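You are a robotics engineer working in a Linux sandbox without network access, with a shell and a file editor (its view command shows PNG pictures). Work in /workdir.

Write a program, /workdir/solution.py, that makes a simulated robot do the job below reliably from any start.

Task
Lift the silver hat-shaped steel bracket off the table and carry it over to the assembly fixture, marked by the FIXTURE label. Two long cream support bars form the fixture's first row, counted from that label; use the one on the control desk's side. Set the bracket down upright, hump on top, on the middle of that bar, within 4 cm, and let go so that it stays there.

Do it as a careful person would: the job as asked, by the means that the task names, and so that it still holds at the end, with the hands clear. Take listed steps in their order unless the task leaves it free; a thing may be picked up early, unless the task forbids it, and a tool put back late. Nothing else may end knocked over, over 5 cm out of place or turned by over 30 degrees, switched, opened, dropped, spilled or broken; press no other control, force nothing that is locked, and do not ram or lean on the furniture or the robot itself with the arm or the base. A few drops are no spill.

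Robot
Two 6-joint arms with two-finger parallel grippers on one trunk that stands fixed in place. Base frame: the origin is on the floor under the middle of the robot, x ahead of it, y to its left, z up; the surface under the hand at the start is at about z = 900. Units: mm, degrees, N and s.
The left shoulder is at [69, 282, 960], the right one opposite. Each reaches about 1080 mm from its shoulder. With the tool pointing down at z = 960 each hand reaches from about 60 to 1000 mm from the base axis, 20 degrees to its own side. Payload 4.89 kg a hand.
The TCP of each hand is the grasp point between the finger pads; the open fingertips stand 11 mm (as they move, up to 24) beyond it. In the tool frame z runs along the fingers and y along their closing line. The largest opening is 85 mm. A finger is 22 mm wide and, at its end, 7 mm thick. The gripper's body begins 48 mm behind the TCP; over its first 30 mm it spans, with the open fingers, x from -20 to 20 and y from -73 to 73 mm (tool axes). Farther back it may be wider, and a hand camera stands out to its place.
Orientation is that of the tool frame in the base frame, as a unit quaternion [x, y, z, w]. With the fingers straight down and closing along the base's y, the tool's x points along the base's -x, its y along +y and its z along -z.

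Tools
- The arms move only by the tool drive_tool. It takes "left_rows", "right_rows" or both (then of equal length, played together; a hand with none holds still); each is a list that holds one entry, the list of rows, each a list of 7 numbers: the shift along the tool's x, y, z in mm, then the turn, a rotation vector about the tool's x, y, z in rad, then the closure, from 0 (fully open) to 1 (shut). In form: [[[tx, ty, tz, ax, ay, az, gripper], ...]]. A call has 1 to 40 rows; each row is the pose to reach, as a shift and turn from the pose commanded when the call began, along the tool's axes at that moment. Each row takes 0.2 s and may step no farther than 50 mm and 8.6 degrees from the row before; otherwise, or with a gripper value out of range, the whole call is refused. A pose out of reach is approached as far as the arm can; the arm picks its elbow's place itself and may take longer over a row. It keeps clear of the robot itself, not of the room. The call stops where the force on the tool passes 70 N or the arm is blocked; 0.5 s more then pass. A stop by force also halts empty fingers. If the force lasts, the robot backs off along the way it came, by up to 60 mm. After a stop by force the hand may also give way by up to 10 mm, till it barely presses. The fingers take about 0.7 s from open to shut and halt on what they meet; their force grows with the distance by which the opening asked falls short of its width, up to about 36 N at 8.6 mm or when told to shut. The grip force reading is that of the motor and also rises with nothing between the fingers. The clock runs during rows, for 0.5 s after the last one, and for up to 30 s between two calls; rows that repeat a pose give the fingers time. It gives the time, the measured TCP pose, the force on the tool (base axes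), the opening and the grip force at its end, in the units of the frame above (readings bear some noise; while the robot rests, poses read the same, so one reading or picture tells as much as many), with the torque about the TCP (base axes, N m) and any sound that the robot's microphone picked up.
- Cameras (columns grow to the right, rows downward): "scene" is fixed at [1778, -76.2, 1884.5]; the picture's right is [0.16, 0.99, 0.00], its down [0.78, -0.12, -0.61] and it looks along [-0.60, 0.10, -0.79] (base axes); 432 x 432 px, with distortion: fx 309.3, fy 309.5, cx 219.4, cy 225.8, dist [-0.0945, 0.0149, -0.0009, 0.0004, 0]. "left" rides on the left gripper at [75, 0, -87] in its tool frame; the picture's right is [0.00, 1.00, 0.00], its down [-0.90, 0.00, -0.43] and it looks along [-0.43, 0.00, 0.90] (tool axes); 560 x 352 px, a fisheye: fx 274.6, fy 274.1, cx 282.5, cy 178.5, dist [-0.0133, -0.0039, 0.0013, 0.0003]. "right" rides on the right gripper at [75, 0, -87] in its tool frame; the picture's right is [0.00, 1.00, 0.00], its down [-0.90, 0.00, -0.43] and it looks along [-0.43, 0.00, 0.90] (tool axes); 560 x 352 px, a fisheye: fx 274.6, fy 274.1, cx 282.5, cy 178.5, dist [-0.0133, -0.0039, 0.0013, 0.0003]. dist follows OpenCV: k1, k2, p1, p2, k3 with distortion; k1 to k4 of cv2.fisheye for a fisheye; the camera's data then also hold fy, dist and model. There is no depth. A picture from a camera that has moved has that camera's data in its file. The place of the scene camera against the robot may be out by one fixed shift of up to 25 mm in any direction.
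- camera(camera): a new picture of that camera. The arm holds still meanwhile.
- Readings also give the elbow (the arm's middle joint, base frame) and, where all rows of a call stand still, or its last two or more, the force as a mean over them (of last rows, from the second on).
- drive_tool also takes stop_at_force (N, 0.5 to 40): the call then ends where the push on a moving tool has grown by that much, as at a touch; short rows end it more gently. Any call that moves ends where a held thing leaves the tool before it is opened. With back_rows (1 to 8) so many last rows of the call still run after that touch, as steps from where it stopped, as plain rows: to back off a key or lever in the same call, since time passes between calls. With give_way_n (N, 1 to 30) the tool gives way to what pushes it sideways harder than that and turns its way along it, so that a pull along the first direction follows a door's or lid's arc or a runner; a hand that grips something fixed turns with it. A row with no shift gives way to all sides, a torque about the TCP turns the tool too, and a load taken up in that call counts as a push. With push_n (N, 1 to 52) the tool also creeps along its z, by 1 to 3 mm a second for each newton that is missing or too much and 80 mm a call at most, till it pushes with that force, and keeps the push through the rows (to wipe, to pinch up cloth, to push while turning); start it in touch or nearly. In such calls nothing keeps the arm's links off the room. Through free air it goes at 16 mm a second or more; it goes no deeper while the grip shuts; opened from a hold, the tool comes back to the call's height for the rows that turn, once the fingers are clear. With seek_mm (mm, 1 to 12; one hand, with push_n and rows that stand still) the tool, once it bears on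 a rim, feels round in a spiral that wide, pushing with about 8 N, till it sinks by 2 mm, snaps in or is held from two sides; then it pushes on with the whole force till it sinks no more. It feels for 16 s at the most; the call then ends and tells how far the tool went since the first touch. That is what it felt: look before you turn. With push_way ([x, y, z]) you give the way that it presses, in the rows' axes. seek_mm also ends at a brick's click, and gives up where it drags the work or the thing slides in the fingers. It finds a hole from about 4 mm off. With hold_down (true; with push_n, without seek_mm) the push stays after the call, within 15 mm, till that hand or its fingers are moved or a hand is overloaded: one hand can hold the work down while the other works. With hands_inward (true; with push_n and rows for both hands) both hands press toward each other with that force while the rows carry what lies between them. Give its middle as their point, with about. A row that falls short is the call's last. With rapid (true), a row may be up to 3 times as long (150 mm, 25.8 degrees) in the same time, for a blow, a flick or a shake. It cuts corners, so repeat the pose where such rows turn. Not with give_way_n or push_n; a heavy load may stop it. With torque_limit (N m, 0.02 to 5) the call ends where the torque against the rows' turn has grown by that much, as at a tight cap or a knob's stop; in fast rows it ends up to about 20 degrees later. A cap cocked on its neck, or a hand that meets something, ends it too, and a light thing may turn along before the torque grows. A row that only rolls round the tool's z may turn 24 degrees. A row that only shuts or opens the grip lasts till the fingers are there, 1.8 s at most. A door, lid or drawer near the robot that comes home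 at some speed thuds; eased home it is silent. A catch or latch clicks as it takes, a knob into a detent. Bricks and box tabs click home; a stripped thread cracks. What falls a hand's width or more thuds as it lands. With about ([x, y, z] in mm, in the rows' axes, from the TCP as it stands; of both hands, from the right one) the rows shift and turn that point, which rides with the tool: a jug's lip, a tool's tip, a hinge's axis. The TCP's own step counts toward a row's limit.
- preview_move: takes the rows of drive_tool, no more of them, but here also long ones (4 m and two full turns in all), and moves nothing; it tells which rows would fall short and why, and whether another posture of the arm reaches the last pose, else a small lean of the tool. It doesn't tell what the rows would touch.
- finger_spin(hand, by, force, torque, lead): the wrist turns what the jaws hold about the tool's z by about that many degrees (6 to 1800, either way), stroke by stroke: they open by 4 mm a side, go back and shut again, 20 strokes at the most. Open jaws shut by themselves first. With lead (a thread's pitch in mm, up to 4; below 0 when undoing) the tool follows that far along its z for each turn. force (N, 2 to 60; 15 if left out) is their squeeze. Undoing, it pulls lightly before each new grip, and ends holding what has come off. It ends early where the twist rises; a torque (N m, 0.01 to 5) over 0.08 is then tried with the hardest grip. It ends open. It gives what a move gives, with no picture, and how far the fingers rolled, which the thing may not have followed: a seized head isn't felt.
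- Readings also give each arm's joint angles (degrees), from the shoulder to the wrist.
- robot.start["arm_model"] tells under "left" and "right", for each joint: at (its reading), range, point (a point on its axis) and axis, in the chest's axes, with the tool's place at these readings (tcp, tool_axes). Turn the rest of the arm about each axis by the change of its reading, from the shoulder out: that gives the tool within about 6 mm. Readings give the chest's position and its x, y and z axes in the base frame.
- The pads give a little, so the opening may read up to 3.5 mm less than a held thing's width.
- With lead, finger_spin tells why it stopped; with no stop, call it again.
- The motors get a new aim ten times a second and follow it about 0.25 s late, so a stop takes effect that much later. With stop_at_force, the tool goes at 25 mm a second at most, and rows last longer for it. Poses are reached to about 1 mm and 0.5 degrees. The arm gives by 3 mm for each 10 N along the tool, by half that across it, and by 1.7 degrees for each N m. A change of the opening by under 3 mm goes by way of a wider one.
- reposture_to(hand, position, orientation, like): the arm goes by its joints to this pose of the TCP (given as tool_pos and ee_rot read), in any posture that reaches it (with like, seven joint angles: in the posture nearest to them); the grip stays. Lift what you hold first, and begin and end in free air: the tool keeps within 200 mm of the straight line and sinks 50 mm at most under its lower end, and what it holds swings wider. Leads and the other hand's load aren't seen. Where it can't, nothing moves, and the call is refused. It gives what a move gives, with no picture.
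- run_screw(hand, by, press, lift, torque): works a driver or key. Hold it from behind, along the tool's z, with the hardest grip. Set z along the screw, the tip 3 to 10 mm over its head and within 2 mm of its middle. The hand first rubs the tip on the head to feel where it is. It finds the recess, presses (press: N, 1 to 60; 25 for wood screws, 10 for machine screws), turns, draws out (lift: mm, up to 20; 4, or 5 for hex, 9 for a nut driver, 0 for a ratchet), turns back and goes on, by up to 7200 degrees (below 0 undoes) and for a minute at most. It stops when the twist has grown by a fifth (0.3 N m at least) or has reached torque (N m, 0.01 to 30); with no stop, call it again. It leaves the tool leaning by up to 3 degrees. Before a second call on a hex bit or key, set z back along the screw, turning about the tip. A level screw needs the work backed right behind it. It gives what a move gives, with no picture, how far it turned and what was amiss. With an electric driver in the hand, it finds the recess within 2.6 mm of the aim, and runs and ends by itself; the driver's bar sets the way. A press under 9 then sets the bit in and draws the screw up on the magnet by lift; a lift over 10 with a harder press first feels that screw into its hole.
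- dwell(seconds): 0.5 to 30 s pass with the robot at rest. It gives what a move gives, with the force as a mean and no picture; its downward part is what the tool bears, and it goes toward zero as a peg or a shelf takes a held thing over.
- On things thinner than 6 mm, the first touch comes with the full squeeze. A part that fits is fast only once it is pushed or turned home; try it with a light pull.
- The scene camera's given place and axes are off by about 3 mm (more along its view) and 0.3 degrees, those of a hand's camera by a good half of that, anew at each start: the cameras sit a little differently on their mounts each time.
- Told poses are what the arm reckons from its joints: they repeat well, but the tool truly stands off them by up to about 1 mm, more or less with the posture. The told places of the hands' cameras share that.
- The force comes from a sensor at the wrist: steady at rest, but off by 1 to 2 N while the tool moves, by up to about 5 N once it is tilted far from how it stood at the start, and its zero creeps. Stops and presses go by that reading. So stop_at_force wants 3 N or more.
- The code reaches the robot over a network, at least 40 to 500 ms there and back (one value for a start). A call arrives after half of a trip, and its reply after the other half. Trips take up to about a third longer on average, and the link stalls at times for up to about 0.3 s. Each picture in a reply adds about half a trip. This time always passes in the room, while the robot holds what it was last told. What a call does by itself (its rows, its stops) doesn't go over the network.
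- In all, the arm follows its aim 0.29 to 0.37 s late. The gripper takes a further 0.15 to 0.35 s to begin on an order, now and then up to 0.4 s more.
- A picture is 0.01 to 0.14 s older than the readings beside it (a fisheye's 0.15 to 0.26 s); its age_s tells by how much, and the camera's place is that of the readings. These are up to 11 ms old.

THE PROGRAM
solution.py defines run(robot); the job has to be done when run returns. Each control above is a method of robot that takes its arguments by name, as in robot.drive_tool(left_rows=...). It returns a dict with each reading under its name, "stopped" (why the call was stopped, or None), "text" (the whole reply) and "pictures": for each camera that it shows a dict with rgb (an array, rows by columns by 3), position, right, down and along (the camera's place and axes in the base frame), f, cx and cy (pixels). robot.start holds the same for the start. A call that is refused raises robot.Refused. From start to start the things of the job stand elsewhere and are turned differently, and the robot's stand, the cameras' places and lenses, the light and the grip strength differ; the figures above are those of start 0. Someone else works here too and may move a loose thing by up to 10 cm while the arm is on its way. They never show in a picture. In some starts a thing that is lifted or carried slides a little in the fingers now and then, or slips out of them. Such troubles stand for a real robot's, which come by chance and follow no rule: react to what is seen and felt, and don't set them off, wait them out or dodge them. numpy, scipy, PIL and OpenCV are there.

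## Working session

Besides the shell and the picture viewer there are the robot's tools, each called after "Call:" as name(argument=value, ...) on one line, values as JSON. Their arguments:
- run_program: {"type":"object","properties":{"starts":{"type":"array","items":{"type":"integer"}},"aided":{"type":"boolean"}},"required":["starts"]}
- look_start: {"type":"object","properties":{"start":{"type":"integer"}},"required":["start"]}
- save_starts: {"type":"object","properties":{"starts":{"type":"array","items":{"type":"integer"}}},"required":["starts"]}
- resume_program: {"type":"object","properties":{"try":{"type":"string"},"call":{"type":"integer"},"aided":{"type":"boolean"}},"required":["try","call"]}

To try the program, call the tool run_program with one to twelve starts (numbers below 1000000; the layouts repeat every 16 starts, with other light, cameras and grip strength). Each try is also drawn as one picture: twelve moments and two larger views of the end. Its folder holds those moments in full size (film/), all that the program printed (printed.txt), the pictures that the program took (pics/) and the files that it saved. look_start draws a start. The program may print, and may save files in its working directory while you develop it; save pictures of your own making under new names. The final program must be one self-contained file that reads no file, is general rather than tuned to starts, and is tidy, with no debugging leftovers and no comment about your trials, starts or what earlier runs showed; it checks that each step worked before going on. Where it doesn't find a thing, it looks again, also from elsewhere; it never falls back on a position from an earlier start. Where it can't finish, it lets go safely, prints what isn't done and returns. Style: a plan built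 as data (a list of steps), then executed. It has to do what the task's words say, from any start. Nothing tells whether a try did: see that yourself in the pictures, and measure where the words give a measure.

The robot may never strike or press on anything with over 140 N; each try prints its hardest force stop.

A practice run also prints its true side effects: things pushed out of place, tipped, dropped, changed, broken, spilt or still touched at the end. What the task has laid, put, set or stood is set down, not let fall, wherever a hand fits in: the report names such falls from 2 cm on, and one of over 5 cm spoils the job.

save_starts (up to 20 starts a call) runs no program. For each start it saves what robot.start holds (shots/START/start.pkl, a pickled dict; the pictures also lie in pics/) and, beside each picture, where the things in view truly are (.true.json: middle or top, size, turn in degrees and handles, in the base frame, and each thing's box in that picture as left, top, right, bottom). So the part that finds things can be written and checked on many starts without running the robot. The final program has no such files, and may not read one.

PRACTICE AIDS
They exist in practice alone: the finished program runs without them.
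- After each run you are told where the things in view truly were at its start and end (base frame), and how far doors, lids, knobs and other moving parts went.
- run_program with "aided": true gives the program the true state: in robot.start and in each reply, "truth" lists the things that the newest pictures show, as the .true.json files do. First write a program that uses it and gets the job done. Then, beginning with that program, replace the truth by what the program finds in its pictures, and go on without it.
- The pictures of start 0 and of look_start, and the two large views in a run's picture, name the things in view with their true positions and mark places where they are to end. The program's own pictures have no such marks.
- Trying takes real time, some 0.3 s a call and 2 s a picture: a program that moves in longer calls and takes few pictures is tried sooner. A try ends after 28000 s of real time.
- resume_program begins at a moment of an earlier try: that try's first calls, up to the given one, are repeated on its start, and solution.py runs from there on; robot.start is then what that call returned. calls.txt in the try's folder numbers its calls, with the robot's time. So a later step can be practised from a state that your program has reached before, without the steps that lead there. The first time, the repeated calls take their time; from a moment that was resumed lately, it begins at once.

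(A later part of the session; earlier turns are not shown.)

```bash
cd /workdir && grep -E "TESTDROP" runs/013_start4/full.txt | cut -c1-200; tail -62 runs/013_start4/full.txt | grep -v "pic\|find the sil" | cut -c1-210 | tail -32; echo; tail -48 runs/013_start14/full.txt | grep -v "pic" | cut -c1-230 | head -34
```

```text
57.9 carry the br TESTDROP [720.1, -53.7, 1029.4] gap 50.0 F [0.8, -0.5, -0.1] J [25, 45, 0, 45, 91, 86, -65]   B [669.0, 46.0, 914.0] -62.0 5
135.8 carry the br TESTDROP [720.3, -53.5, 1026.9] gap 50.0 F [0.2, 0.6, 0.4] J [25, 45, 0, 45, 91, 86, -65]   B [589.0, -132.0, 940.0] -149.0 117
   seen [ 308 -245  911] t0 0.65/0.30 | [ 560 -113  912] t180 0.47/1.34 | [177 257 924] t90 0.42/0.98 | [177 163 924] t90 0.36/0.83
   seen [190 365 912] t180 0.22/1.01 | [190 317 912] t180 0.21/1.01 | [365 355 924] t90 0.18/0.88 | [282 366 912] t180 0.17/0.91
   seen [294 337 951] t84 0.26/0.89 | [147 323 939] t107 0.25/0.18 | [190 365 912] t180 0.22/1.01 | [215 317 911] t0 0.19/1.01
   seen [ 308 -244  911] t0 0.70/0.25 | [188 295 911] t0 0.35/0.97 | [276 166 924] t90 0.19/0.99 | [ 309 -186  924] t90 0.16/0.90
   seen [ 560 -113  912] t180 0.38/1.00 | [475 -27 924] t90 0.28/0.99 | [ 452 -273  912] t180 0.23/0.76 | [522 301 911] t0 0.23/0.69
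   seen [ 566 -115  912] t180 0.45/1.24 | [ 306 -201  912] t180 0.29/0.24 | [616 -27 924] t90 0.18/0.73 | [509  -9 911] t0 0.18/0.94
   seen [ 566 -115  912] t180 0.45/1.24 | [ 306 -201  912] t180 0.29/0.24 | [616 -27 924] t90 0.18/0.73 | [509  -9 911] t0 0.18/0.94
@ [-154  -59   12] y46 t180 e4 t180
283.4 reach for th n20 [565.5, -116.1, 1025.0] gap 56.0 F [0.7, -0.2, -0.1] J [41, 35, 0, 63, 98, 105, 87]   B [563.0, -112.0, 911.0] -134.0 180
   follow [ 561.6 -114.4  911.2] shift [-4.5  0.5 -1.1] 0.63/1.02
288.0 reach for th n15g [571.0, -104.5, 968.3] gap 56.0 F [0.2, 0.8, 0.9] J [40, 36, 0, 70, 107, 105, 86]   B [563.0, -112.0, 911.0] -134.0 180
   follow [ 561.1 -114.5  913. ] shift [-0.6 -0.1  0.7] 0.58/0.85
290.9 reach for th n10g [574.2, -101.4, 951.6] gap 56.0 F [1.9, 1.1, 1.6] J [40, 36, 0, 72, 109, 105, 86] stopped in row 7 (left hand): the force on the tool changed by as much  B [563.0, -112.0, 911.0] -134.0 
== reach for the bracket -> the fingers met something beside the bracket cpu 0.2
move False [ 23.   0. -21.] [ 0.26 -0.    0.97] (44.0, 56.0, np.float64(360.7977290583119)) [340.  91. 932.] [-0.  0. -1.]
292.3 free hand n2 [565.4, -109.5, 995.0] gap 56.0 F [0.4, 0.9, -0.1] J [41, 35, 0, 68, 103, 105, 86]   B [563.0, -112.0, 911.0] -134.0 180
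== free hand -> None cpu 0.0
   seen [ 563 -113  912] t180 0.46/1.11 | [748  -2 924] t90 0.30/1.14 | [607   1 924] t90 0.25/0.99 | [686  33 912] t180 0.24/0.89
   seen [ 563 -113  912] t180 0.46/1.11 | [748  -2 924] t90 0.30/1.14 | [607   1 924] t90 0.25/0.99 | [686  33 912] t180 0.24/0.89
@ [-157  -57   12] y46 t180 e2 t180
== reach for the bracket -> the hand has no room to take the bracket where it lies cpu 0.1
move False [ 23.   0. -21.] [ 0.26 -0.    0.97] (44.0, 56.0, np.float64(360.7977290583119)) [340.  91. 932.] [-0.  0. -1.]
== free hand -> None cpu 0.0
310.9 take the han n8 [460.9, 73.6, 1179.3] gap 84.8 F [0.5, -0.4, -0.3] J [26, 3, 0, 82, 85, 90, -19]   B [563.0, -112.0, 911.0] -134.0 180
== take the hand clear -> None cpu 0.0

== lift the bracket -> None cpu 0.0
141.7 carry the br n6 [338.4, 90.3, 937.1] gap 0.0 F [0.1, -0.4, 0.1] J [32, -3, 0, 125, 122, 90, -58] stopped in row 6 (left hand): the held thing left the tool; the comman  B [418.0, 117.0, 911.0] 70.0 180
== carry the bracket -> stopped in row 6 (left hand): the held thing left the tool; the commanded pose is now the measured one cpu 0.0
142.8 free hand dwell [338.4, 90.3, 937.1] gap 0.0 F [0.3, -0.3, 0.1] J [32, -3, 0, 125, 122, 90, -58]   B [418.0, 117.0, 911.0] 70.0 180
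143.9 free hand n2 [337.8, 90.6, 981.8] gap 0.0 F [0.1, 0.2, -0.4] J [32, -7, 0, 121, 114, 90, -58]   B [418.0, 117.0, 911.0] 70.0 180
== free hand -> None cpu 0.0
145.7 find the sil n5 [487.1, 139.3, 1120.6] gap 85.2 F [-0.4, 0.2, -0.5] J [18, 0, 0, 93, 94, 90, -87]   B [418.0, 117.0, 911.0] 70.0 180
148.5 find the sil n10 [435.8, 119.2, 1120.0] gap 85.2 F [0.5, 0.2, -0.3] J [22, -4, 0, 97, 93, 90, -8]   B [418.0, 117.0, 911.0] 70.0 180
151.3 find the sil n10 [443.3, 64.3, 1119.7] gap 85.2 F [0.2, 0.5, 0.2] J [28, 2, 0, 91, 93, 90, 73]   B [418.0, 117.0, 911.0] 70.0 180
   seen [418 116 912] t180 0.40/1.05 | [382 -86 924] t90 0.25/0.78 | [538  -7 924] t90 0.15/0.59 | [507 195 924] t90 0.15/0.79
   seen [418 116 912] t180 0.40/1.05 | [382 -86 924] t90 0.25/0.78 | [538  -7 924] t90 0.15/0.59 | [546  15 950] t68 0.15/0.53
158.1 find the sil n3 [306.4, 56.7, 1119.6] gap 85.2 F [0.2, 0.0, 0.3] J [38, -10, 0, 103, 93, 90, 83]   B [418.0, 117.0, 911.0] 70.0 180
160.9 find the sil n10 [300.0, 111.4, 1120.1] gap 85.2 F [-0.3, -0.1, 0.2] J [32, -17, 0, 108, 90, 90, 2]   B [418.0, 117.0, 911.0] 70.0 180
163.8 find the sil n10 [350.2, 132.9, 1120.4] gap 85.2 F [-0.1, 0.1, -0.1] J [26, -14, 0, 106, 91, 90, -79]   B [418.0, 117.0, 911.0] 70.0 180
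   seen [417 115 912] t180 0.41/0.99 | [381 -95 912] t180 0.39/0.42 | [506  41 911] t0 0.14/0.88 | [503 192 912] t180 0.12/0.84
   seen [417 115 912] t180 0.41/0.99 | [381 -95 912] t180 0.39/0.42 | [192  80 950] t105 0.27/0.68 | [204 226 940] t124 0.24/0.87
172.1 find the sil n14 [253.6, 195.4, 1168.8] gap 85.2 F [-0.3, 0.1, 0.2] J [22, -31, 0, 108, 77, 90, 22]   B [418.0, 117.0, 911.0] 70.0 180
174.1 find the sil n6 [253.4, -44.3, 1169.3] gap 85.2 F [0.4, 0.8, 0.0] J [52, -1, 0, 87, 86, 90, 52]   B [418.0, 117.0, 911.0] 70.0 180
175.9 find the sil n5 [413.8, 55.0, 1170.0] gap 85.2 F [-0.7, 0.0, 0.4] J [30, 0, 0, 86, 86, 90, 30]   B [418.0, 117.0, 911.0] 70.0 180
   seen [ 385 -124  911] t0 0.63/0.46 | [420 114 912] t180 0.46/1.04 | [181 267 924] t90 0.37/0.99 | [180 123 924] t90 0.32/0.98
180.2 find the sil n8 [150.0, 236.2, 1118.5] gap 85.2 F [0.6, 0.0, 0.0] J [24, -49, 0, 121, 73, 90, 69]   B [418.0, 117.0, 911.0] 70.0 180
183.0 find the sil n10 [142.7, 290.1, 1120.5] gap 85.2 F [0.5, 0.3, 0.3] J [-4, -60, 0, 121, 61, 90, -35]   B [418.0, 117.0, 911.0] 70.0 180
185.8 find the sil n10 [192.8, 311.1, 1119.9] gap 85.2 F [-0.5, 0.7, 0.0] J [-12, -55, 0, 121, 66, 90, -116]   B [418.0, 117.0, 911.0] 70.0 180
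   seen [363 413 912] t180 0.25/0.91 | [193 413 912] t180 0.20/1.10 | [355 364 911] t0 0.20/0.96 | [276 413 911] t0 0.18/0.94
   seen [363 413 912] t180 0.25/0.91 | [166 130 950] t77 0.25/0.98 | [163 393 954] t73 0.25/0.88 | [147 208 942] t80 0.23/0.28
194.8 find the sil n14 [332.3, -184.6, 1168.2] gap 85.2 F [-0.5, 0.2, 0.4] J [54, 23, 0, 59, 81, 90, 54]   B [418.0, 117.0, 911.0] 70.0 180
197.0 find the sil n7 [203.9, 75.4, 1168.9] gap 85.2 F [0.1, 0.3, 0.2] J [46, -20, 0, 102, 83, 90, 46]   B [418.0, 117.0, 911.0] 70.0 180
198.8 find the sil n5 [344.6, 234.6, 1172.2] gap 85.2 F [0.3, 0.2, 0.1] J [10, -24, 0, 104, 80, 90, 10]   B [418.0, 117.0, 911.0] 70.0 180
   seen [ 386 -124  911] t0 0.57/0.28 | [422 115 912] t180 0.44/1.01 | [192 346 911] t0 0.32/1.03 | [278 181 924] t90 0.20/1.00
== find the silver bracket -> the hand cannot get a view of the place cpu 19.3
== free hand -> None cpu 0.0
202.7 take the han n6 [459.2, 124.4, 1179.3] gap 85.2 F [0.3, 0.8, 0.6] J [21, -1, 0, 86, 84, 90, -24]   B [418.0, 117.0, 911.0] 70.0 180
== take the hand clear -> None cpu 0.0
```

```bash
cd /workdir && grep -E "seen" runs/013_start15/full.txt runs/013_start13/full.txt | cut -c17-200 | tail -32; grep -A22 "^@ \[-380  116" runs/013_start15/full.txt | grep -v "pic\|==" | cut -c1-220
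```

```text
/full.txt:   seen [ 387 -220  911] t0 0.63/0.26 | [320  53 911] t0 0.60/1.15 | [191 337 911] t0 0.25/0.97 | [193 242 911] t0 0.24/0.90
/full.txt:   seen [322  52 911] t0 0.72/1.15 | [455  38 912] t180 0.16/0.94 | [224 -72 924] t90 0.14/0.84 | [502 241 912] t180 0.14/0.95
/full.txt:   seen [346 121 911] t0 0.66/1.06 | [224 -71 924] t90 0.14/0.84 | [498 238 912] t180 0.14/0.93 | [450  45 911] t0 0.13/0.98
/full.txt:   seen [ 629 -176  912] t180 0.60/1.24 | [ 763 -184  912] t180 0.22/1.13 | [ 648 -244  911] t0 0.21/0.83 | [ 623 -100  911] t0 0.19/0.72
/full.txt:   seen [341  10 912] t180 0.63/1.14 | [ 388 -177  912] t180 0.27/0.93 | [461 163 912] t180 0.18/0.76 | [455  38 912] t180 0.16/0.94
/full.txt:   seen [339  -6 911] t0 0.75/1.16 | [ 388 -175  912] t180 0.27/0.93 | [313  65 911] t0 0.14/0.92 | [449  62 911] t0 0.12/1.03
/full.txt:   seen [671 -22 912] t180 0.32/0.92 | [ 750 -141  911] t0 0.22/0.98 | [ 763 -184  912] t180 0.21/1.14 | [ 647 -243  911] t0 0.18/0.85
/full.txt:   seen [673 -21 919] t14 0.56/0.90 | [ 750 -141  911] t0 0.22/0.98 | [ 763 -184  912] t180 0.21/1.14 | [ 667 -235  968] t77 0.19/0.69
/full.txt:   seen [340   8 911] t0 0.72/1.14 | [ 388 -177  912] t180 0.27/0.93 | [456  38 912] t180 0.17/0.93 | [ 470 -109  912] t180 0.13/0.68
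/full.txt:   seen [649 -25 911] t0 0.66/1.29 | [ 763 -184  912] t180 0.22/1.14 | [ 750 -142  911] t0 0.22/1.00 | [622 -99 911] t0 0.16/0.77
/full.txt:   seen [671 -37 911] t0 0.18/0.92 | [ 647 -244  911] t0 0.17/0.86 | [ 748 -192  924] t90 0.16/1.16 | [ 693 -143  911] t0 0.16/0.94
/full.txt:   seen [ 719 -100  984] t5 0.63/1.16 | [ 661 -229  990] t77 0.22/0.66 | [671 -37 911] t0 0.18/0.92 | [ 647 -244  911] t0 0.17/0.86
/full.txt:   seen [264  -2 911] t0 0.69/1.12 | [ 310 -130  911] t0 0.64/0.50 | [195 356 911] t0 0.31/1.00 | [342 357 911] t0 0.16/0.98
/full.txt:   seen [263   0 911] t0 0.75/1.20 | [ 310 -129  911] t0 0.66/0.26 | [180 176 924] t90 0.31/0.97 | [178 -33 924] t90 0.20/0.77
/full.txt:   seen [648  38 911] t0 0.71/1.26 | [ 762 -133  912] t180 0.20/1.13 | [679 -86 911] t0 0.19/0.86 | [760 -88 912] t180 0.19/0.92
/full.txt:   seen [331  82 911] t0 0.72/1.18 | [ 309 -104  912] t180 0.36/0.77 | [458  88 912] t180 0.17/0.94 | [315 150 911] t0 0.12/0.99
/full.txt:   seen [260  75 911] t0 0.70/1.03 | [ 310 -104  912] t180 0.36/0.76 | [195  67 911] t0 0.12/0.91 | [457 117 924] t90 0.11/0.99
/full.txt:   seen [ 691 -148  924] t90 0.21/0.84 | [ 764 -137  912] t180 0.19/1.06 | [673  14 911] t0 0.17/0.94 | [ 649 -213  911] t0 0.16/0.89
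/full.txt:   seen [718 -35 983] t4 0.66/1.12 | [ 691 -148  924] t90 0.21/0.84 | [ 764 -137  912] t180 0.19/1.06 | [669 -67 958] t80 0.17/0.86
/full.txt:   seen [ 691 -147  924] t90 0.22/0.83 | [ 764 -136  912] t180 0.20/1.08 | [672  11 911] t0 0.19/0.92 | [506  -9 911] t0 0.18/1.00
/full.txt:   seen [719 -30 982] t4 0.68/1.10 | [ 691 -147  924] t90 0.22/0.83 | [ 764 -136  912] t180 0.20/1.08 | [672  11 911] t0 0.19/0.92
/full.txt:   seen [ 690 -147  924] t90 0.19/0.85 | [ 762 -134  912] t180 0.18/1.07 | [673  11 911] t0 0.18/0.91 | [752 -93 911] t0 0.17/1.06
/full.txt:   seen [720 -24 982] t4 0.66/1.21 | [ 690 -147  924] t90 0.19/0.85 | [ 762 -134  912] t180 0.18/1.07 | [669 -37 933] t164 0.18/0.70
@ [-380  116   12] y91 t180 e2 t180
110.9 reach for th n8 [342.0, -102.0, 970.5] gap 66.3 F [0.4, -0.3, -0.9] J [59, 51, 0, 47, 42, 116, -16]   B [340.0, 11.0, 911.0] -89.0 180
   follow [340.6  12.2 912. ] shift [-0.4  2.  -0.3] 0.60/1.22
115.0 reach for th n16g [340.8, -49.8, 942.6] gap 66.3 F [0.5, 0.2, -1.4] J [57, 44, 0, 64, 52, 118, -18]   B [340.0, 11.0, 911.0] -89.0 180
   follow [341.   12.2 911.6] shift [ 0.4 -0.  -0.7] 0.64/1.35
118.0 reach for th n10g [342.0, -18.0, 923.5] gap 66.3 F [0.2, -0.1, -1.0] J [55, 41, 0, 73, 58, 119, -18]   B [340.0, 11.0, 911.0] -89.0 180
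   follow [341.1  11.1 912.6] shift [ 0.1 -1.1  0.3] 0.57/1.32
move False [-30.  -0. -11.] [0.87 0.   0.5 ] (44.0, 66.0, np.float64(26.90127944162891)) [339. -15. 966.] [ 0.    0.87 -0.5 ]
120.1 grip the bra n3 [341.4, -17.4, 923.9] gap 43.9 F [0.1, 0.0, -1.4] J [55, 40, 0, 73, 59, 119, -18]   B [341.0, 12.0, 911.0] -89.0 180
121.0 lift the bra n1 [341.7, -17.6, 943.2] gap 43.9 F [0.6, 0.4, -2.6] J [55, 39, 0, 72, 56, 119, -18]   B [341.0, 12.0, 931.0] -89.0 180
127.3 carry the br n28 [339.1, -14.6, 978.6] gap 43.9 F [0.4, 0.7, -1.4] J [56, 37, 0, 70, 52, 120, 161]   B [340.0, 11.0, 959.0] -91.0 60
129.2 set the brac n7g [339.4, -14.5, 963.5] gap 43.9 F [0.4, 0.0, -1.3] J [56, 38, 0, 71, 54, 119, 161] stopped in row 6 (left hand): the force on the tool changed by as much  B [339.0, 12.0, 944.0] -90.0 59
130.9 let go n3 [339.4, -14.5, 963.5] gap 66.0 F [-0.1, 0.6, -0.2] J [56, 38, 0, 71, 54, 119, 161]   B [339.0, -5.0, 911.0] -90.0 0
132.0 let go n2 [339.4, -53.7, 986.7] gap 66.0 F [1.3, 1.2, -0.5] J [57, 42, 0, 60, 47, 118, 162]   B [339.0, -5.0, 911.0] -90.0 0
```

```bash
cd /workdir && wc -l src/*.py && cat src/a_vision.py src/b_shapes.py
```

```text
  218 src/a_vision.py
  109 src/b_shapes.py
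  108 src/c_find.py
  119 src/d_room.py
  103 src/e_arm.py
   71 src/f_moves.py
  294 src/g_job.py
 1022 total
from collections import Counter, namedtuple
from itertools import combinations, product

import cv2
import numpy as np
from numpy.lib.stride_tricks import sliding_window_view
from scipy import ndimage
from scipy.spatial.transform import Rotation, Slerp

TABLE = 900.0
OPEN = 85.0
HOVER = 95.0
CARRY_MARGIN = 20.0
LAST_STRETCH = 12.0
UP = np.array([0.0, 0.0, 1.0])


# ---------------------------------------------------------------- frames

def turn(axis, degrees):
    return Rotation.from_euler(axis, degrees, degrees=True).as_matrix()


def angle_between(a, b):
    return np.degrees(np.arccos(np.clip(a @ b, -1.0, 1.0)))


class Pose(namedtuple("Pose", "p R")):
    """A place and an orientation."""

    def __matmul__(self, other):
        return Pose(self.p + self.R @ other.p, self.R @ other.R)

    def inverse(self):
        return Pose(-self.R.T @ self.p, self.R.T)

    def of(self, points):
        return self.p + np.asarray(points, float) @ self.R.T

    def moved(self, shift):
        return Pose(self.p + shift, self.R)

    def back(self, distance):
        """Drawn back along its own z."""
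        return self.moved(-distance * self.R[:, 2])

    @property
    def yaw(self):
        return np.degrees(np.arctan2(self.R[1, 0], self.R[0, 0]))


def heading(orientation):
    """The tool's turn about the vertical, within the range that the wrist covers."""
    return (np.degrees(np.arctan2(-orientation[0, 1], orientation[1, 1])) + 215.0) % 360.0 - 215.0


def blend(start, goal, shares):
    """Orientations on the way from start to goal, turning the way that keeps the wrist in its range."""
    twist = heading(goal) - heading(start)
    tilt = Rotation.from_matrix(turn("z", -twist) @ goal @ start.T).as_rotvec()
    return turn("z", twist * shares) @ Rotation.from_rotvec(np.outer(shares, tilt)).as_matrix() @ start


def swing(a, b):
    """The angle between two orientations."""
    return np.degrees(Rotation.from_matrix(a.T @ b).magnitude())


def pose_at(place, orientation=np.eye(3)):
    return Pose(np.array(place, float), orientation)


def tool_down(place, yaw=0.0, lean=0.0):
    """The tool pointing down; at yaw 0 its camera is on the robot's side, and lean raises its gaze."""
    return pose_at(place, turn("z", yaw) @ turn("y", 180.0 - lean))


def fingertip(gap):
    """How far the fingertips stand beyond the TCP."""
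    return np.interp(gap, [0.0, 44.0, 66.0, 85.0], [24.5, 22.5, 18.0, 11.0])


# ---------------------------------------------------------------- pictures

def edge_field(rgb, blur):
    """Edge direction as a doubled angle: near 1 long on any crisp edge of light or tint, near 0 on shading and grain."""
    rgb = np.sqrt(rgb + 10.0)
    light = cv2.GaussianBlur(rgb.mean(axis=2), (0, 0), blur) * (10.0 * blur)
    tint = cv2.GaussianBlur(rgb[..., 1] - rgb[..., 0], (0, 0), 1.4 * blur) * (30.0 * blur)
    xx = yy = xy = 0.0
    for channel in (light, tint):
        gx, gy = (cv2.Sobel(channel, cv2.CV_32F, *d, scale=0.125) for d in ((1, 0), (0, 1)))
        xx, yy, xy = xx + gx * gx, yy + gy * gy, xy + gx * gy
    around = cv2.GaussianBlur(xx + yy, (0, 0), 4.0 * blur)
    field = 1.9 * np.dstack([xx - yy, 2.0 * xy]) / (xx + yy + 2.0 * around + 1.0)[..., None]
    return field - cv2.GaussianBlur(field, (0, 0), 10.0 * blur)


def gripper_outline(gap):
    """Convex parts of the gripper that its own camera sees, as corner points in the tool frame."""
    tip, inner = fingertip(gap) + 1.0, gap / 2.0 - 1.0
    finger = ((inner, tip), (inner + 10, tip), (inner, tip - 42), (inner + 18, tip - 30))
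    knuckle = ((inner, tip - 36), (inner + 30, tip - 36), (74, -62), (15, -65))
    palm = [(x, y, -60) for x in (-5, 30) for y in (-45, 0, 45)]
    return [palm] + [[(x, side * y, z) for x in (-14, 14) for y, z in part] for part in (finger, knuckle) for side in (-1, 1)]


class View:
    """A hand camera's picture, with the gripper's own outline masked."""

    def __init__(self, picture, tool, gap):
        self.picture, self.tool = picture, tool
        self.eye = np.array(picture["position"], float)
        self.axes = np.array([picture[k] for k in ("right", "down", "along")], float)
        self.rgb = picture["rgb"].astype(np.float32)
        rows, columns = np.indices(self.rgb.shape[:2])
        valid = (np.hypot(columns - picture["cx"], rows - picture["cy"]) < picture["f"]).astype(np.uint8)
        valid[:3] = valid[-3:] = valid[:, :3] = valid[:, -3:] = 0
        for part in gripper_outline(gap):
            cv2.fillConvexPoly(valid, cv2.convexHull(self.project(tool.of(part)).astype(np.int32)), 0)
        self.valid = valid.astype(np.float32)
        self.fields = {}

    def project(self, points):
        x, y, z = np.moveaxis(((points - self.eye) @ self.axes.T).astype(np.float32), -1, 0)
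        off_axis = np.maximum(np.hypot(x, y), 1e-6)
        angle = np.arctan2(off_axis, z)
        scale = angle * np.polyval(np.float32([*self.picture["dist"][3::-1], 1.0]), angle * angle) / off_axis
        return np.stack([self.picture["cx"] + self.picture["f"] * x * scale,
                         self.picture["cy"] + self.picture["fy"] * y * scale], axis=-1).astype(np.float32)

    def scale_at(self, place):
        """Pixels per millimetre."""
        return self.picture["f"] / np.linalg.norm(place - self.eye)

    def edges(self, place, width):
        """The edge field and the mask, for edges about width mm wide at this place."""
        blur = max(1.0, round(2.0 * width * self.scale_at(place)) / 2.0)
        if blur not in self.fields:
            self.fields[blur] = np.dstack([edge_field(self.rgb, blur) * self.valid[..., None], self.valid])
        return self.fields[blur]

    def colours(self, points):
        """The colours at those of the points that the picture shows."""
        pixels = self.project(points)[None]
        return sample(self.rgb, pixels)[0][sample(self.valid, pixels)[0] > 0.99]

    def plan_view(self, grid, z):
        """The picture and its mask as they would lie on the level plane at height z."""
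        pixels = self.project(grid.points(z))
        blur = max(0.3, 0.4 * grid.step * self.scale_at(np.append(grid.middle, z)))
        valid = cv2.erode(sample(self.valid, pixels), np.ones((5, 5))) > 0.99
        return sample(cv2.GaussianBlur(self.rgb, (0, 0), blur), pixels), valid


def sample(image, pixels):
    return cv2.remap(image, pixels, None, cv2.INTER_LINEAR)


class Grid:
    """A level raster; rows run along x and columns along y."""

    def __init__(self, middle, reach, step=2.5):
        self.middle, self.reach, self.step = np.array(middle[:2], float), np.broadcast_to(reach, 2), step
        self.xs, self.ys = (m + np.arange(-r, r + step / 2, step) for m, r in zip(self.middle, self.reach))
        self.shape = (len(self.xs), len(self.ys))

    def points(self, z):
        x, y = np.meshgrid(self.xs, self.ys, indexing="ij")
        return np.dstack([x, y, np.full_like(x, z)])

    def place(self, index, z):
        return np.array([self.xs[index[0]], self.ys[index[1]], z])

    def peaks(self, score, apart, count):
        """Indices of the highest local maxima."""
        top = np.argwhere((score == ndimage.maximum_filter(score, int(apart / self.step) | 1)) & (score > 0))
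        return [tuple(i) for i in top[np.argsort(-score[tuple(top.T)])[:count]]]


class Search:
    """The edges that several pictures show on level planes over a grid, for sliding shapes across."""

    MARGIN, LAYER, DIRECTIONS = 60.0, 4.0, 8

    def __init__(self, views, grid, allowed=True):
        self.views, self.grid, self.allowed = views, grid, allowed
        self.wide = Grid(grid.middle, grid.reach + round(self.MARGIN / grid.step) * grid.step, grid.step)
        self.layers = {}

    def layer(self, number):
        """On one plane and for each direction: the edge strength under the grid, shifted by any number of cells."""
        if number not in self.layers:
            plans = [view.plan_view(self.wide, TABLE + 1.0 + number * self.LAYER) for view in self.views]
            total = sum(edge_field(rgb, 0.8) * valid[..., None] for rgb, valid in plans)
            total /= np.sqrt(np.maximum(sum(valid for _, valid in plans), 1) * len(plans))[..., None]
            doubled = np.arange(self.DIRECTIONS) * 2.0 * np.pi / self.DIRECTIONS
            strength = np.tensordot(np.float32([np.cos(doubled), -np.sin(doubled)]), total, (0, 2))
            self.layers[number] = sliding_window_view(strength, self.grid.shape, axis=(1, 2))
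        return self.layers[number]

    def guesses(self, outline, rests, count):
        """The best few poses, from sliding the outline over the grid in each of the resting poses."""
        best, winner = np.zeros(self.grid.shape, np.float32), np.zeros(self.grid.shape, int)
        for number, rest in enumerate(rests):
            ways = outline.ways @ rest.R.T
            level = np.abs(ways[:, 2]) < 0.75
            points = rest.of(outline.points[level])
            layers = np.rint((points[:, 2] - TABLE - 1.0) / self.LAYER)
            directions = np.rint(np.arctan2(ways[level, 1], ways[level, 0]) * self.DIRECTIONS / np.pi) % self.DIRECTIONS
            cells = np.rint(points[:, :2] / self.grid.step) + round(self.MARGIN / self.grid.step)
            score = np.zeros_like(best)
            for layer, direction, row, column in np.column_stack([layers, directions, cells]).astype(int).tolist():
                score += self.layer(layer)[direction, row, column]
            score /= np.sqrt(len(points))
            winner[score > best] = number
            best = np.maximum(best, score)
        return [rests[winner[index]].moved(self.grid.place(index, 0.0)) for index in self.grid.peaks(best * self.allowed, 16.0, count)]


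# ---------------------------------------------------------------- outlines

class Outline:
    """Points along the straight edges of a shape, each with its edge's direction."""

    def __init__(self, edges):
        points, ways = [], []
        for a, b in np.array(edges, float):
            length = np.linalg.norm(b - a)
            count = round(length / 4.0)
            points += [a + (b - a) * (i + 0.5) / count for i in range(count)]
            ways += [(b - a) / length] * count
        self.points, self.ways = np.array(points), np.array(ways)

    def seen_from(self, eye):
        return np.ones(len(self.points), bool)

    def support(self, views, places, turns, width=1.0):
        """For poses near each other: how well the pictures bear out both the long and the cross edges (1 at best)."""
        agreed, weight = np.zeros((len(places), 2)), np.zeros(2)
        for view in views:
            seen = self.seen_from(turns[0].T @ (view.eye - places[0]))
            points = places[:, None] + self.points[seen] @ turns.transpose(0, 2, 1)
            pixels = view.project(points)
            du, dv = np.moveaxis(view.project(points + self.ways[seen] @ turns.transpose(0, 2, 1)) - pixels, -1, 0)
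            cos2, sin2, valid = np.moveaxis(sample(view.edges(places[0], width), pixels), -1, 0)
            lengthwise = np.abs(self.ways[seen, 0]) > 0.9
            shares = np.column_stack([lengthwise, ~lengthwise]) * np.hypot(du[0], dv[0])[:, None] / view.scale_at(places[0])
            agreed += ((cos2 * (dv * dv - du * du) - sin2 * 2.0 * du * dv) / (du * du + dv * dv + 1e-9)) @ shares
            weight += valid[0] @ shares
        weakest = (agreed / np.maximum(weight, 12.0)).min(axis=1)
        return (agreed.sum(axis=1) / max(weight.sum(), 0.55 * len(self.points)) + weakest) / 2.0

    def fit(self, views, pose, spread):
        """Climb to the best pose nearby; spread is the search width along x, y, z (mm) and about them (degrees)."""
        spread = np.array(spread, float)
        scatter = np.random.default_rng(0)
        for shrink, width in ((1, 2), (1, 2), (0.7, 2), (0.5, 1), (0.4, 1), (0.3, 1), (0.2, 1), (0.1, 1)):
            steps = scatter.normal(size=(30 * np.count_nonzero(spread), 6)) * spread * shrink
            steps[0] = 0.0
            places = pose.p + steps[:, :3]
            turns = Rotation.from_rotvec(steps[:, 3:], degrees=True).as_matrix() @ pose.R
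            best = np.argmax(self.support(views, places, turns, width))
            pose = Pose(places[best], turns[best])
        return pose, self.agreement(views, pose)

    def agreement(self, views, pose):
        """The mean support of the pictures that show the pose, each allowed its camera's small error."""
        nudges = np.array([(across, down) for across in range(-2, 3) for down in range(-2, 3)], float)
        turns = np.repeat(pose.R[None], len(nudges), axis=0)
        scores = [self.support([view], pose.p + nudges @ view.axes[:2], turns).max() for view in views]
        return np.average(scores, weights=[1 + len(view.colours(pose.of(self.points))) ** 2 for view in views])


class Hat(Outline):
    """The bracket: x along it, y across it, z toward the hump's top, origin in the middle of its box."""

    LENGTH, WIDTH, HEIGHT = 90.0, 44.0, 22.0
    PROFILE = np.array([(-45, -8.8), (-26.3, -8.8), (-20.8, 10.3), (20.8, 10.3), (26.3, -8.8), (45, -8.8)])

    def __init__(self):
        rims = [[(x, y, z) for x, z in self.PROFILE] for y in (-self.WIDTH / 2.0, self.WIDTH / 2.0)]
        super().__init__([pair for rim in rims for pair in zip(rim, rim[1:])] + list(zip(*rims)))
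        self.corners = np.concatenate(rims)
        self.faces = np.array([np.insert(a + (b - a) * share, 1, y) for a, b in zip(self.PROFILE, self.PROFILE[1:])
                               for share in (0.25, 0.75) for y in (-16, -10, 10, 16)])

    def hidden(self, points, eye):
        """Which points the sheet itself hides from the eye."""
        rays = eye - points
        hidden = np.zeros(len(points), bool)
        for a, b in zip(self.PROFILE, self.PROFILE[1:]):
            normal = np.array([a[1] - b[1], b[0] - a[0]])
            share = (a - points[:, ::2]) @ normal / (rays[:, ::2] @ normal + 1e-9)
            hits = points + share[:, None] * rays
            along = (hits[:, ::2] - a) @ (b - a) / ((b - a) @ (b - a))
            hidden |= ((share * np.linalg.norm(rays, axis=1) > 2.0) & (np.abs(hits[:, 1]) < self.WIDTH / 2.0)
                       & (along > 0.0) & (along < 1.0))
        return hidden

    def seen_from(self, eye):
        return ~self.hidden(self.points, eye)

    def overlap(self, a, b):
        """Whether two brackets at these poses would claim the same space."""
        inside = np.abs((a.inverse() @ b).of(self.faces)) < (self.LENGTH / 2.0, self.WIDTH / 2.0, self.WIDTH / 2.0)
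        return inside.all(axis=1).any()

    def resting(self, orientation, place=(0.0, 0.0, 0.0)):
        """The pose in which its lowest corner lies level with the place."""
        return Pose(place + (2.0 - (self.corners @ orientation.T)[:, 2].min()) * UP, orientation)


def rectangle(length, width):
    corners = [(x * length / 2.0, y * width / 2.0, 0.0) for x, y in ((-1, -1), (1, -1), (1, 1), (-1, 1))]
    return Outline(list(zip(corners, corners[1:] + corners[:1])))


HAT = Hat()
BAR_TOP = rectangle(112.0, 29.0)
BAR_HEIGHT, BAR_SLOPE = 76.0, 4.5
SEATED = HAT.resting(np.eye(3))
# The ways to lie flat (upright, upside down, on a side), and all other orientations, grouped by their tilt.
FLAT = [turn("z", np.arange(0.0, span, 5.0)) @ turn("x", roll) for roll, span in ((0, 180), (180, 180), (90, 360))]
TUMBLED = np.array_split(np.array(sorted(Rotation.random(6000, 0).as_matrix(), key=lambda R: R[2, 2])), 4)
LEVEL_SPREAD = (2.5, 2.5, 1.0, 0.0, 0.0, 2.5)
FREE_SPREAD = (2.5, 2.5, 2.5, 4.0, 4.0, 4.0)
```

```bash
cd /workdir && cat src/c_find.py src/d_room.py
```

```text
# ---------------------------------------------------------------- finding things

Sighting = namedtuple("Sighting", "pose score shade")


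def strongest_apart(sightings, overlap):
    """The clearest sightings first, without those that overlap a clearer one."""
    kept = []
    for sighting in sorted(sightings, key=lambda s: -s.score):
        if not any(overlap(sighting.pose, other.pose) for other in kept):
            kept.append(sighting)
    return kept


def shade_of(views, faces_in, place):
    """Brightness of a thing's faces against the table around it, as most views show it."""
    ring = np.array([(place[0] + 70.0 * np.cos(a), place[1] + 70.0 * np.sin(a), TABLE) for a in np.linspace(0.0, 6.0, 24)])
    ratios = []
    for view in views:
        own, table = view.colours(faces_in(view)).mean(axis=1), view.colours(ring).mean(axis=1)
        if min(len(own), len(table)) >= 6:
            ratios.append(np.percentile(own, 60) / np.percentile(table, 70))
    return np.median(ratios or [0.0])


def sight_bracket(views, guess, spread):
    pose, score = HAT.fit(views, guess, spread)
    faces_in = lambda view: pose.of(HAT.faces[~HAT.hidden(HAT.faces, pose.inverse().of(view.eye))])
    return Sighting(pose, score, shade_of(views, faces_in, pose.p))


def flat_brackets(search, groups=FLAT):
    """Hat shapes that lie flat on the table."""
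    found = []
    for turns in groups:
        for guess in search.guesses(HAT, [HAT.resting(R, TABLE * UP) for R in turns], 12):
            found.append(sight_bracket(search.views, guess, LEVEL_SPREAD))
            found[-1].pose.p[2] = guess.p[2]
    return found


def tumbled_brackets(search, height):
    """Hat shapes in any orientation, with their lowest corner about this high over the table."""
    guesses = [guess for turns in TUMBLED for guess in search.guesses(HAT, [HAT.resting(R, (TABLE + height) * UP) for R in turns], 6)]
    return [sight_bracket(search.views, guess, FREE_SPREAD) for guess in guesses]


def find_bars(views, grid):
    """The tops of the long cream support bars."""
    rests = [pose_at((TABLE + BAR_HEIGHT) * UP, turn("z", yaw) @ turn("y", BAR_SLOPE)) for yaw in range(0, 360, 5)]
    found = []
    for guess in Search(views, grid).guesses(BAR_TOP, rests, 24):
        pose, score = BAR_TOP.fit(views, guess, (3, 3, 2, 0, 0, 2))
        found.append(Sighting(pose, score, shade_of(views, lambda view: pose.of(BAR_TOP.points * 0.6), pose.p)))
    bright = [bar for bar in found if bar.score > 0.5 and bar.shade > 0.8]
    return [bar.pose for bar in strongest_apart(bright, lambda a, b: np.linalg.norm(a.p - b.p) < 60.0)]


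def find_label(views, grid):
    """Where the word FIXTURE lies on the table, or None."""
    word = np.full((160, 560), 255, np.uint8)
    cv2.putText(word, "FIXTURE", (20, 125), cv2.FONT_HERSHEY_SIMPLEX, 4.2, 0, 16)
    left, top, width, height = cv2.boundingRect(255 - word)
    word = cv2.resize(word[top:top + height, left:left + width], (round(104 / grid.step), round(19 / grid.step)),
                      interpolation=cv2.INTER_AREA)
    word = cv2.GaussianBlur(np.pad(word[::-1, ::-1], 3, constant_values=255).astype(np.float32), (0, 0), 0.7)
    best, place = 0.6, None
    for view in views:
        rgb, valid = view.plan_view(grid, TABLE)
        match = cv2.matchTemplate(rgb.mean(axis=2), word, cv2.TM_CCOEFF_NORMED)
        match *= cv2.matchTemplate(valid.astype(np.float32), np.ones_like(word) / word.size, cv2.TM_CCORR) > 0.9
        index = np.unravel_index(np.argmax(match), match.shape)
        if match[index] > best:
            best, place = match[index], grid.place(np.add(index, np.array(word.shape) // 2), TABLE)
    return place


def find_desk(views, grid):
    """Where the control desk's red-on-yellow switches are, or None."""
    score, window = np.zeros(grid.shape, np.float32), (round(60 / grid.step),) * 2
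    for view in views:
        rgb, valid = view.plan_view(grid, TABLE + 80.0)
        r, g, b = np.moveaxis(rgb, -1, 0)
        red, yellow = valid & (r > 1.6 * g + 15) & (r > 1.6 * b + 15), valid & (np.minimum(r, g) > 1.3 * b + 15)
        score = np.maximum(score, np.minimum(*(cv2.blur(mask.astype(np.float32), window) for mask in (red, yellow))))
    index = np.unravel_index(np.argmax(score), score.shape)
    return grid.place(index, TABLE) if score[index] > 0.05 else None


def find_station(views):
    """The station, from its label, its first row of bars and its desk; None unless all of them show."""
    label = find_label(views, Grid((500, 100), (280, 450), 1.5))
    desk = find_desk(views, Grid((650, 0), (300, 700), 4.0))
    bars = find_bars(views, Grid((850, 100), (350, 520)))
    if label is None or desk is None:
        return None
    for pair in combinations(bars, 2):
        target, other = sorted(pair, key=lambda bar: np.linalg.norm(bar.p - desk))
        along = other.p - target.p
        station = Station(target.p, np.degrees(np.arctan2(-along[0], along[1])))
        ahead, aside, _ = station.frame.inverse().of(label)
        in_line = min(abs(bar.R[:, 0] @ station.frame.R[:, 1]) for bar in pair) > 0.98
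        first_from_label = -330.0 < ahead < -200.0 and abs(aside - np.linalg.norm(along) / 2.0) < 40.0
        if in_line and first_from_label and aside > 120.0:
            return station
    return None


# ---------------------------------------------------------------- room to move

# What stands around the bar, measured from its middle: x away from the label, y toward the row's other bar.
#             x from, to    y from, to   height
FURNITURE = {
    "desk":        (-285, -40, -560, -240, 79),
    "desk knobs":  (-262, -110, -560, -262, 112),
    "display":     (-95, -20, -560, -240, 190),
    "desk foot":   (-240, -210, -242, -215, 6),
    "sensor":      (-222, -192, -54, 14, 83),
    "sensor foot": (-240, -190, -48, 26, 45),
    "sensor lead": (-259, -218, -76, -22, 56),
    "post 1":      (-158, -124, -2, 32, 164),
    "post 1 foot": (-170, -112, -20, 50, 14),
    "post 2":      (-240, -206, 241, 275, 164),
    "post 2 foot": (-250, -196, 222, 294, 14),
    "post 3":      (-300, -250, 420, 470, 164),
    "rail":        (-68, 400, -12, 44, 16),
    "bar":         (-15, 15, -57, 57, 80),
    "cylinder":    (-8, 80, 62, 103, 45),
    "locator":     (-13, 13, 136, 162, 97),
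    "pin plate":   (-25, 22, 122, 176, 10),
    "far side":    (-170, 400, 255, 600, 110),
    "clamp":       (-45, 45, -185, -115, 175),
    "clamp arm":   (-25, 25, -260, -135, 335),
    "hoses":       (55, 400, -200, 450, 70),
}
TABLE_EDGE = -550.0
# The lane of open table that leads round the sensor and between the posts to the bar.
LANE = ((-330, -70), (-280, 112), (-85, 122))


def signed_distance(a, b):
    """The distance to a corner's inside, from the offsets past its two sides."""
    return np.hypot(np.maximum(a, 0.0), np.maximum(b, 0.0)) + np.minimum(np.maximum(a, b), 0.0)


def hand_balls(gap, load=None):
    """The hand, and the bracket at its pose in the tool frame, as balls: x, y, z, radius."""
    tip, inner = fingertip(gap), gap / 2.0
    half = [(7, inner + 4, tip - 4, 4), (-7, inner + 4, tip - 4, 4), (4, inner + 6, tip - 18, 8), (-4, inner + 6, tip - 18, 8),
            (0, inner + 9, tip - 36, 13), (0, inner + 13, -36, 17), (0, inner + 11, -62, 21), (0, 15, -72, 24)]
    balls = half + [(x, -y, z, r) for x, y, z, r in half]
    balls += [(0, 0, -115, 45), (0, 0, -175, 45), (0, 0, -255, 100), (45, 0, -110, 25), (78, 0, -97, 25)]
    if load is not None:
        balls += [(*point, 1.0) for point in load.of(np.vstack([HAT.corners, HAT.faces[::3]]))]
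    return np.array(balls, float)


class Station:
    """The fixture's frame, and where the hand can go among the things that stand there."""

    def __init__(self, bar_place, yaw):
        self.frame = pose_at((*bar_place[:2], TABLE), turn("z", yaw))
        self.boxes = dict(FURNITURE)

    def keep_off(self, name, points):
        local = self.frame.inverse().of(points)
        low, high = local.min(axis=0), local.max(axis=0)
        self.boxes[name] = (low[0], high[0], low[1], high[1], high[2])

    def offsets(self, points, ignore=None):
        """For each point and box: the level distance to the box (negative inside), and the height over its top."""
        boxes = np.array([box for name, box in self.boxes.items() if name != ignore], float)
        local = self.frame.inverse().of(points)[..., None, :]
        outside = np.maximum(boxes[:, 0:4:2] - local[..., :2], local[..., :2] - boxes[:, 1:4:2])
        return signed_distance(outside[..., 0], outside[..., 1]), local[..., 2] - boxes[:, 4]

    def clearance(self, tool, balls):
        return (signed_distance(*self.offsets(tool.of(balls[:, :3]))) - balls[:, 3:]).min()

    def bears(self, bracket):
        """Whether a bracket at this pose would touch the table or a thing on it, rather than float or stick in it."""
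        points = bracket.of(HAT.points)
        return abs(min(signed_distance(*self.offsets(points)).min(), points[:, 2].min() - TABLE)) < 10.0

    def rise(self, tool, balls, margin):
        """How much higher the tool must be to keep the margin to the table and to everything on it."""
        centres, reach = tool.of(balls[:, :3]), balls[:, 3] + margin
        beside, above = self.offsets(centres)
        short = np.sqrt(np.maximum(reach[:, None] ** 2 - np.maximum(beside, 0.0) ** 2, 0.0)) - above
        return max(short[beside < reach[:, None]].max(initial=0.0), (TABLE + reach - centres[:, 2]).max())

    def room(self, points, ignore=None):
        """The level distance from each point to the nearest thing or to the table's edge."""
        return np.minimum(self.offsets(points, ignore)[0].min(axis=-1), self.frame.inverse().of(points)[..., 0] - TABLE_EDGE)

    def open_spot(self):
        """The middle of the widest open patch of table in front of the label."""
        points = self.frame.of(Grid((-400, 150), (60, 90), 10.0).points(0.0).reshape(-1, 3))
        return points[np.argmax(self.room(points))]

    def route(self, start, goal, balls, margin, vias=(), low=False):
        """Legs from start to goal: straight up, across over all that is in the way, and straight down."""
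        corners = np.array([start.p[:2], *(self.frame.of((*via, 0.0))[:2] for via in vias), goal.p[:2]])
        marks = np.cumsum([0.0, *(np.linalg.norm(np.diff(corners, axis=0), axis=1) + 1e-6)])
        span = max(marks[-1], 3.0 * abs(heading(goal.R) - heading(start.R)), 3.0 * swing(start.R, goal.R))
        shares = np.linspace(0.0, 1.0, int(span / 10.0) + 2)
        heights = start.p[2] + shares * (goal.p[2] - start.p[2])
        if low:
            heights[1:-1] = heights.min()
        places = np.column_stack([*(np.interp(shares * marks[-1], marks, c) for c in corners.T), heights])
        turns = blend(start.R, goal.R, shares)
        needed = heights + [self.rise(Pose(*pose), balls, margin) for pose in zip(places, turns)]
        places[:, 2] = (needed - span * np.abs(shares[:, None] - shares)).max(axis=1)
        across = [Pose(*pose) for pose in zip(places, turns)]
        return [across[:1], across, [goal]]

    def carrying_route(self, start, goal, balls, margin):
        """The route that keeps a load lowest and longest over open table."""
        def cost(legs):
            places = np.array([pose.p for pose in legs[1]])
            weights = 1.0 + ((places[1:, 2] - TABLE) / 70.0) ** 2 + 5.0 * (self.room(places[1:]) < 45.0)
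            return weights @ np.linalg.norm(np.diff(places, axis=0), axis=1)

        choices = [(), LANE, LANE[1:], LANE[2:], LANE[:1], LANE[:0:-1]]
        return min((self.route(start, goal, balls, margin, vias, low=True) for vias in choices), key=cost)
```

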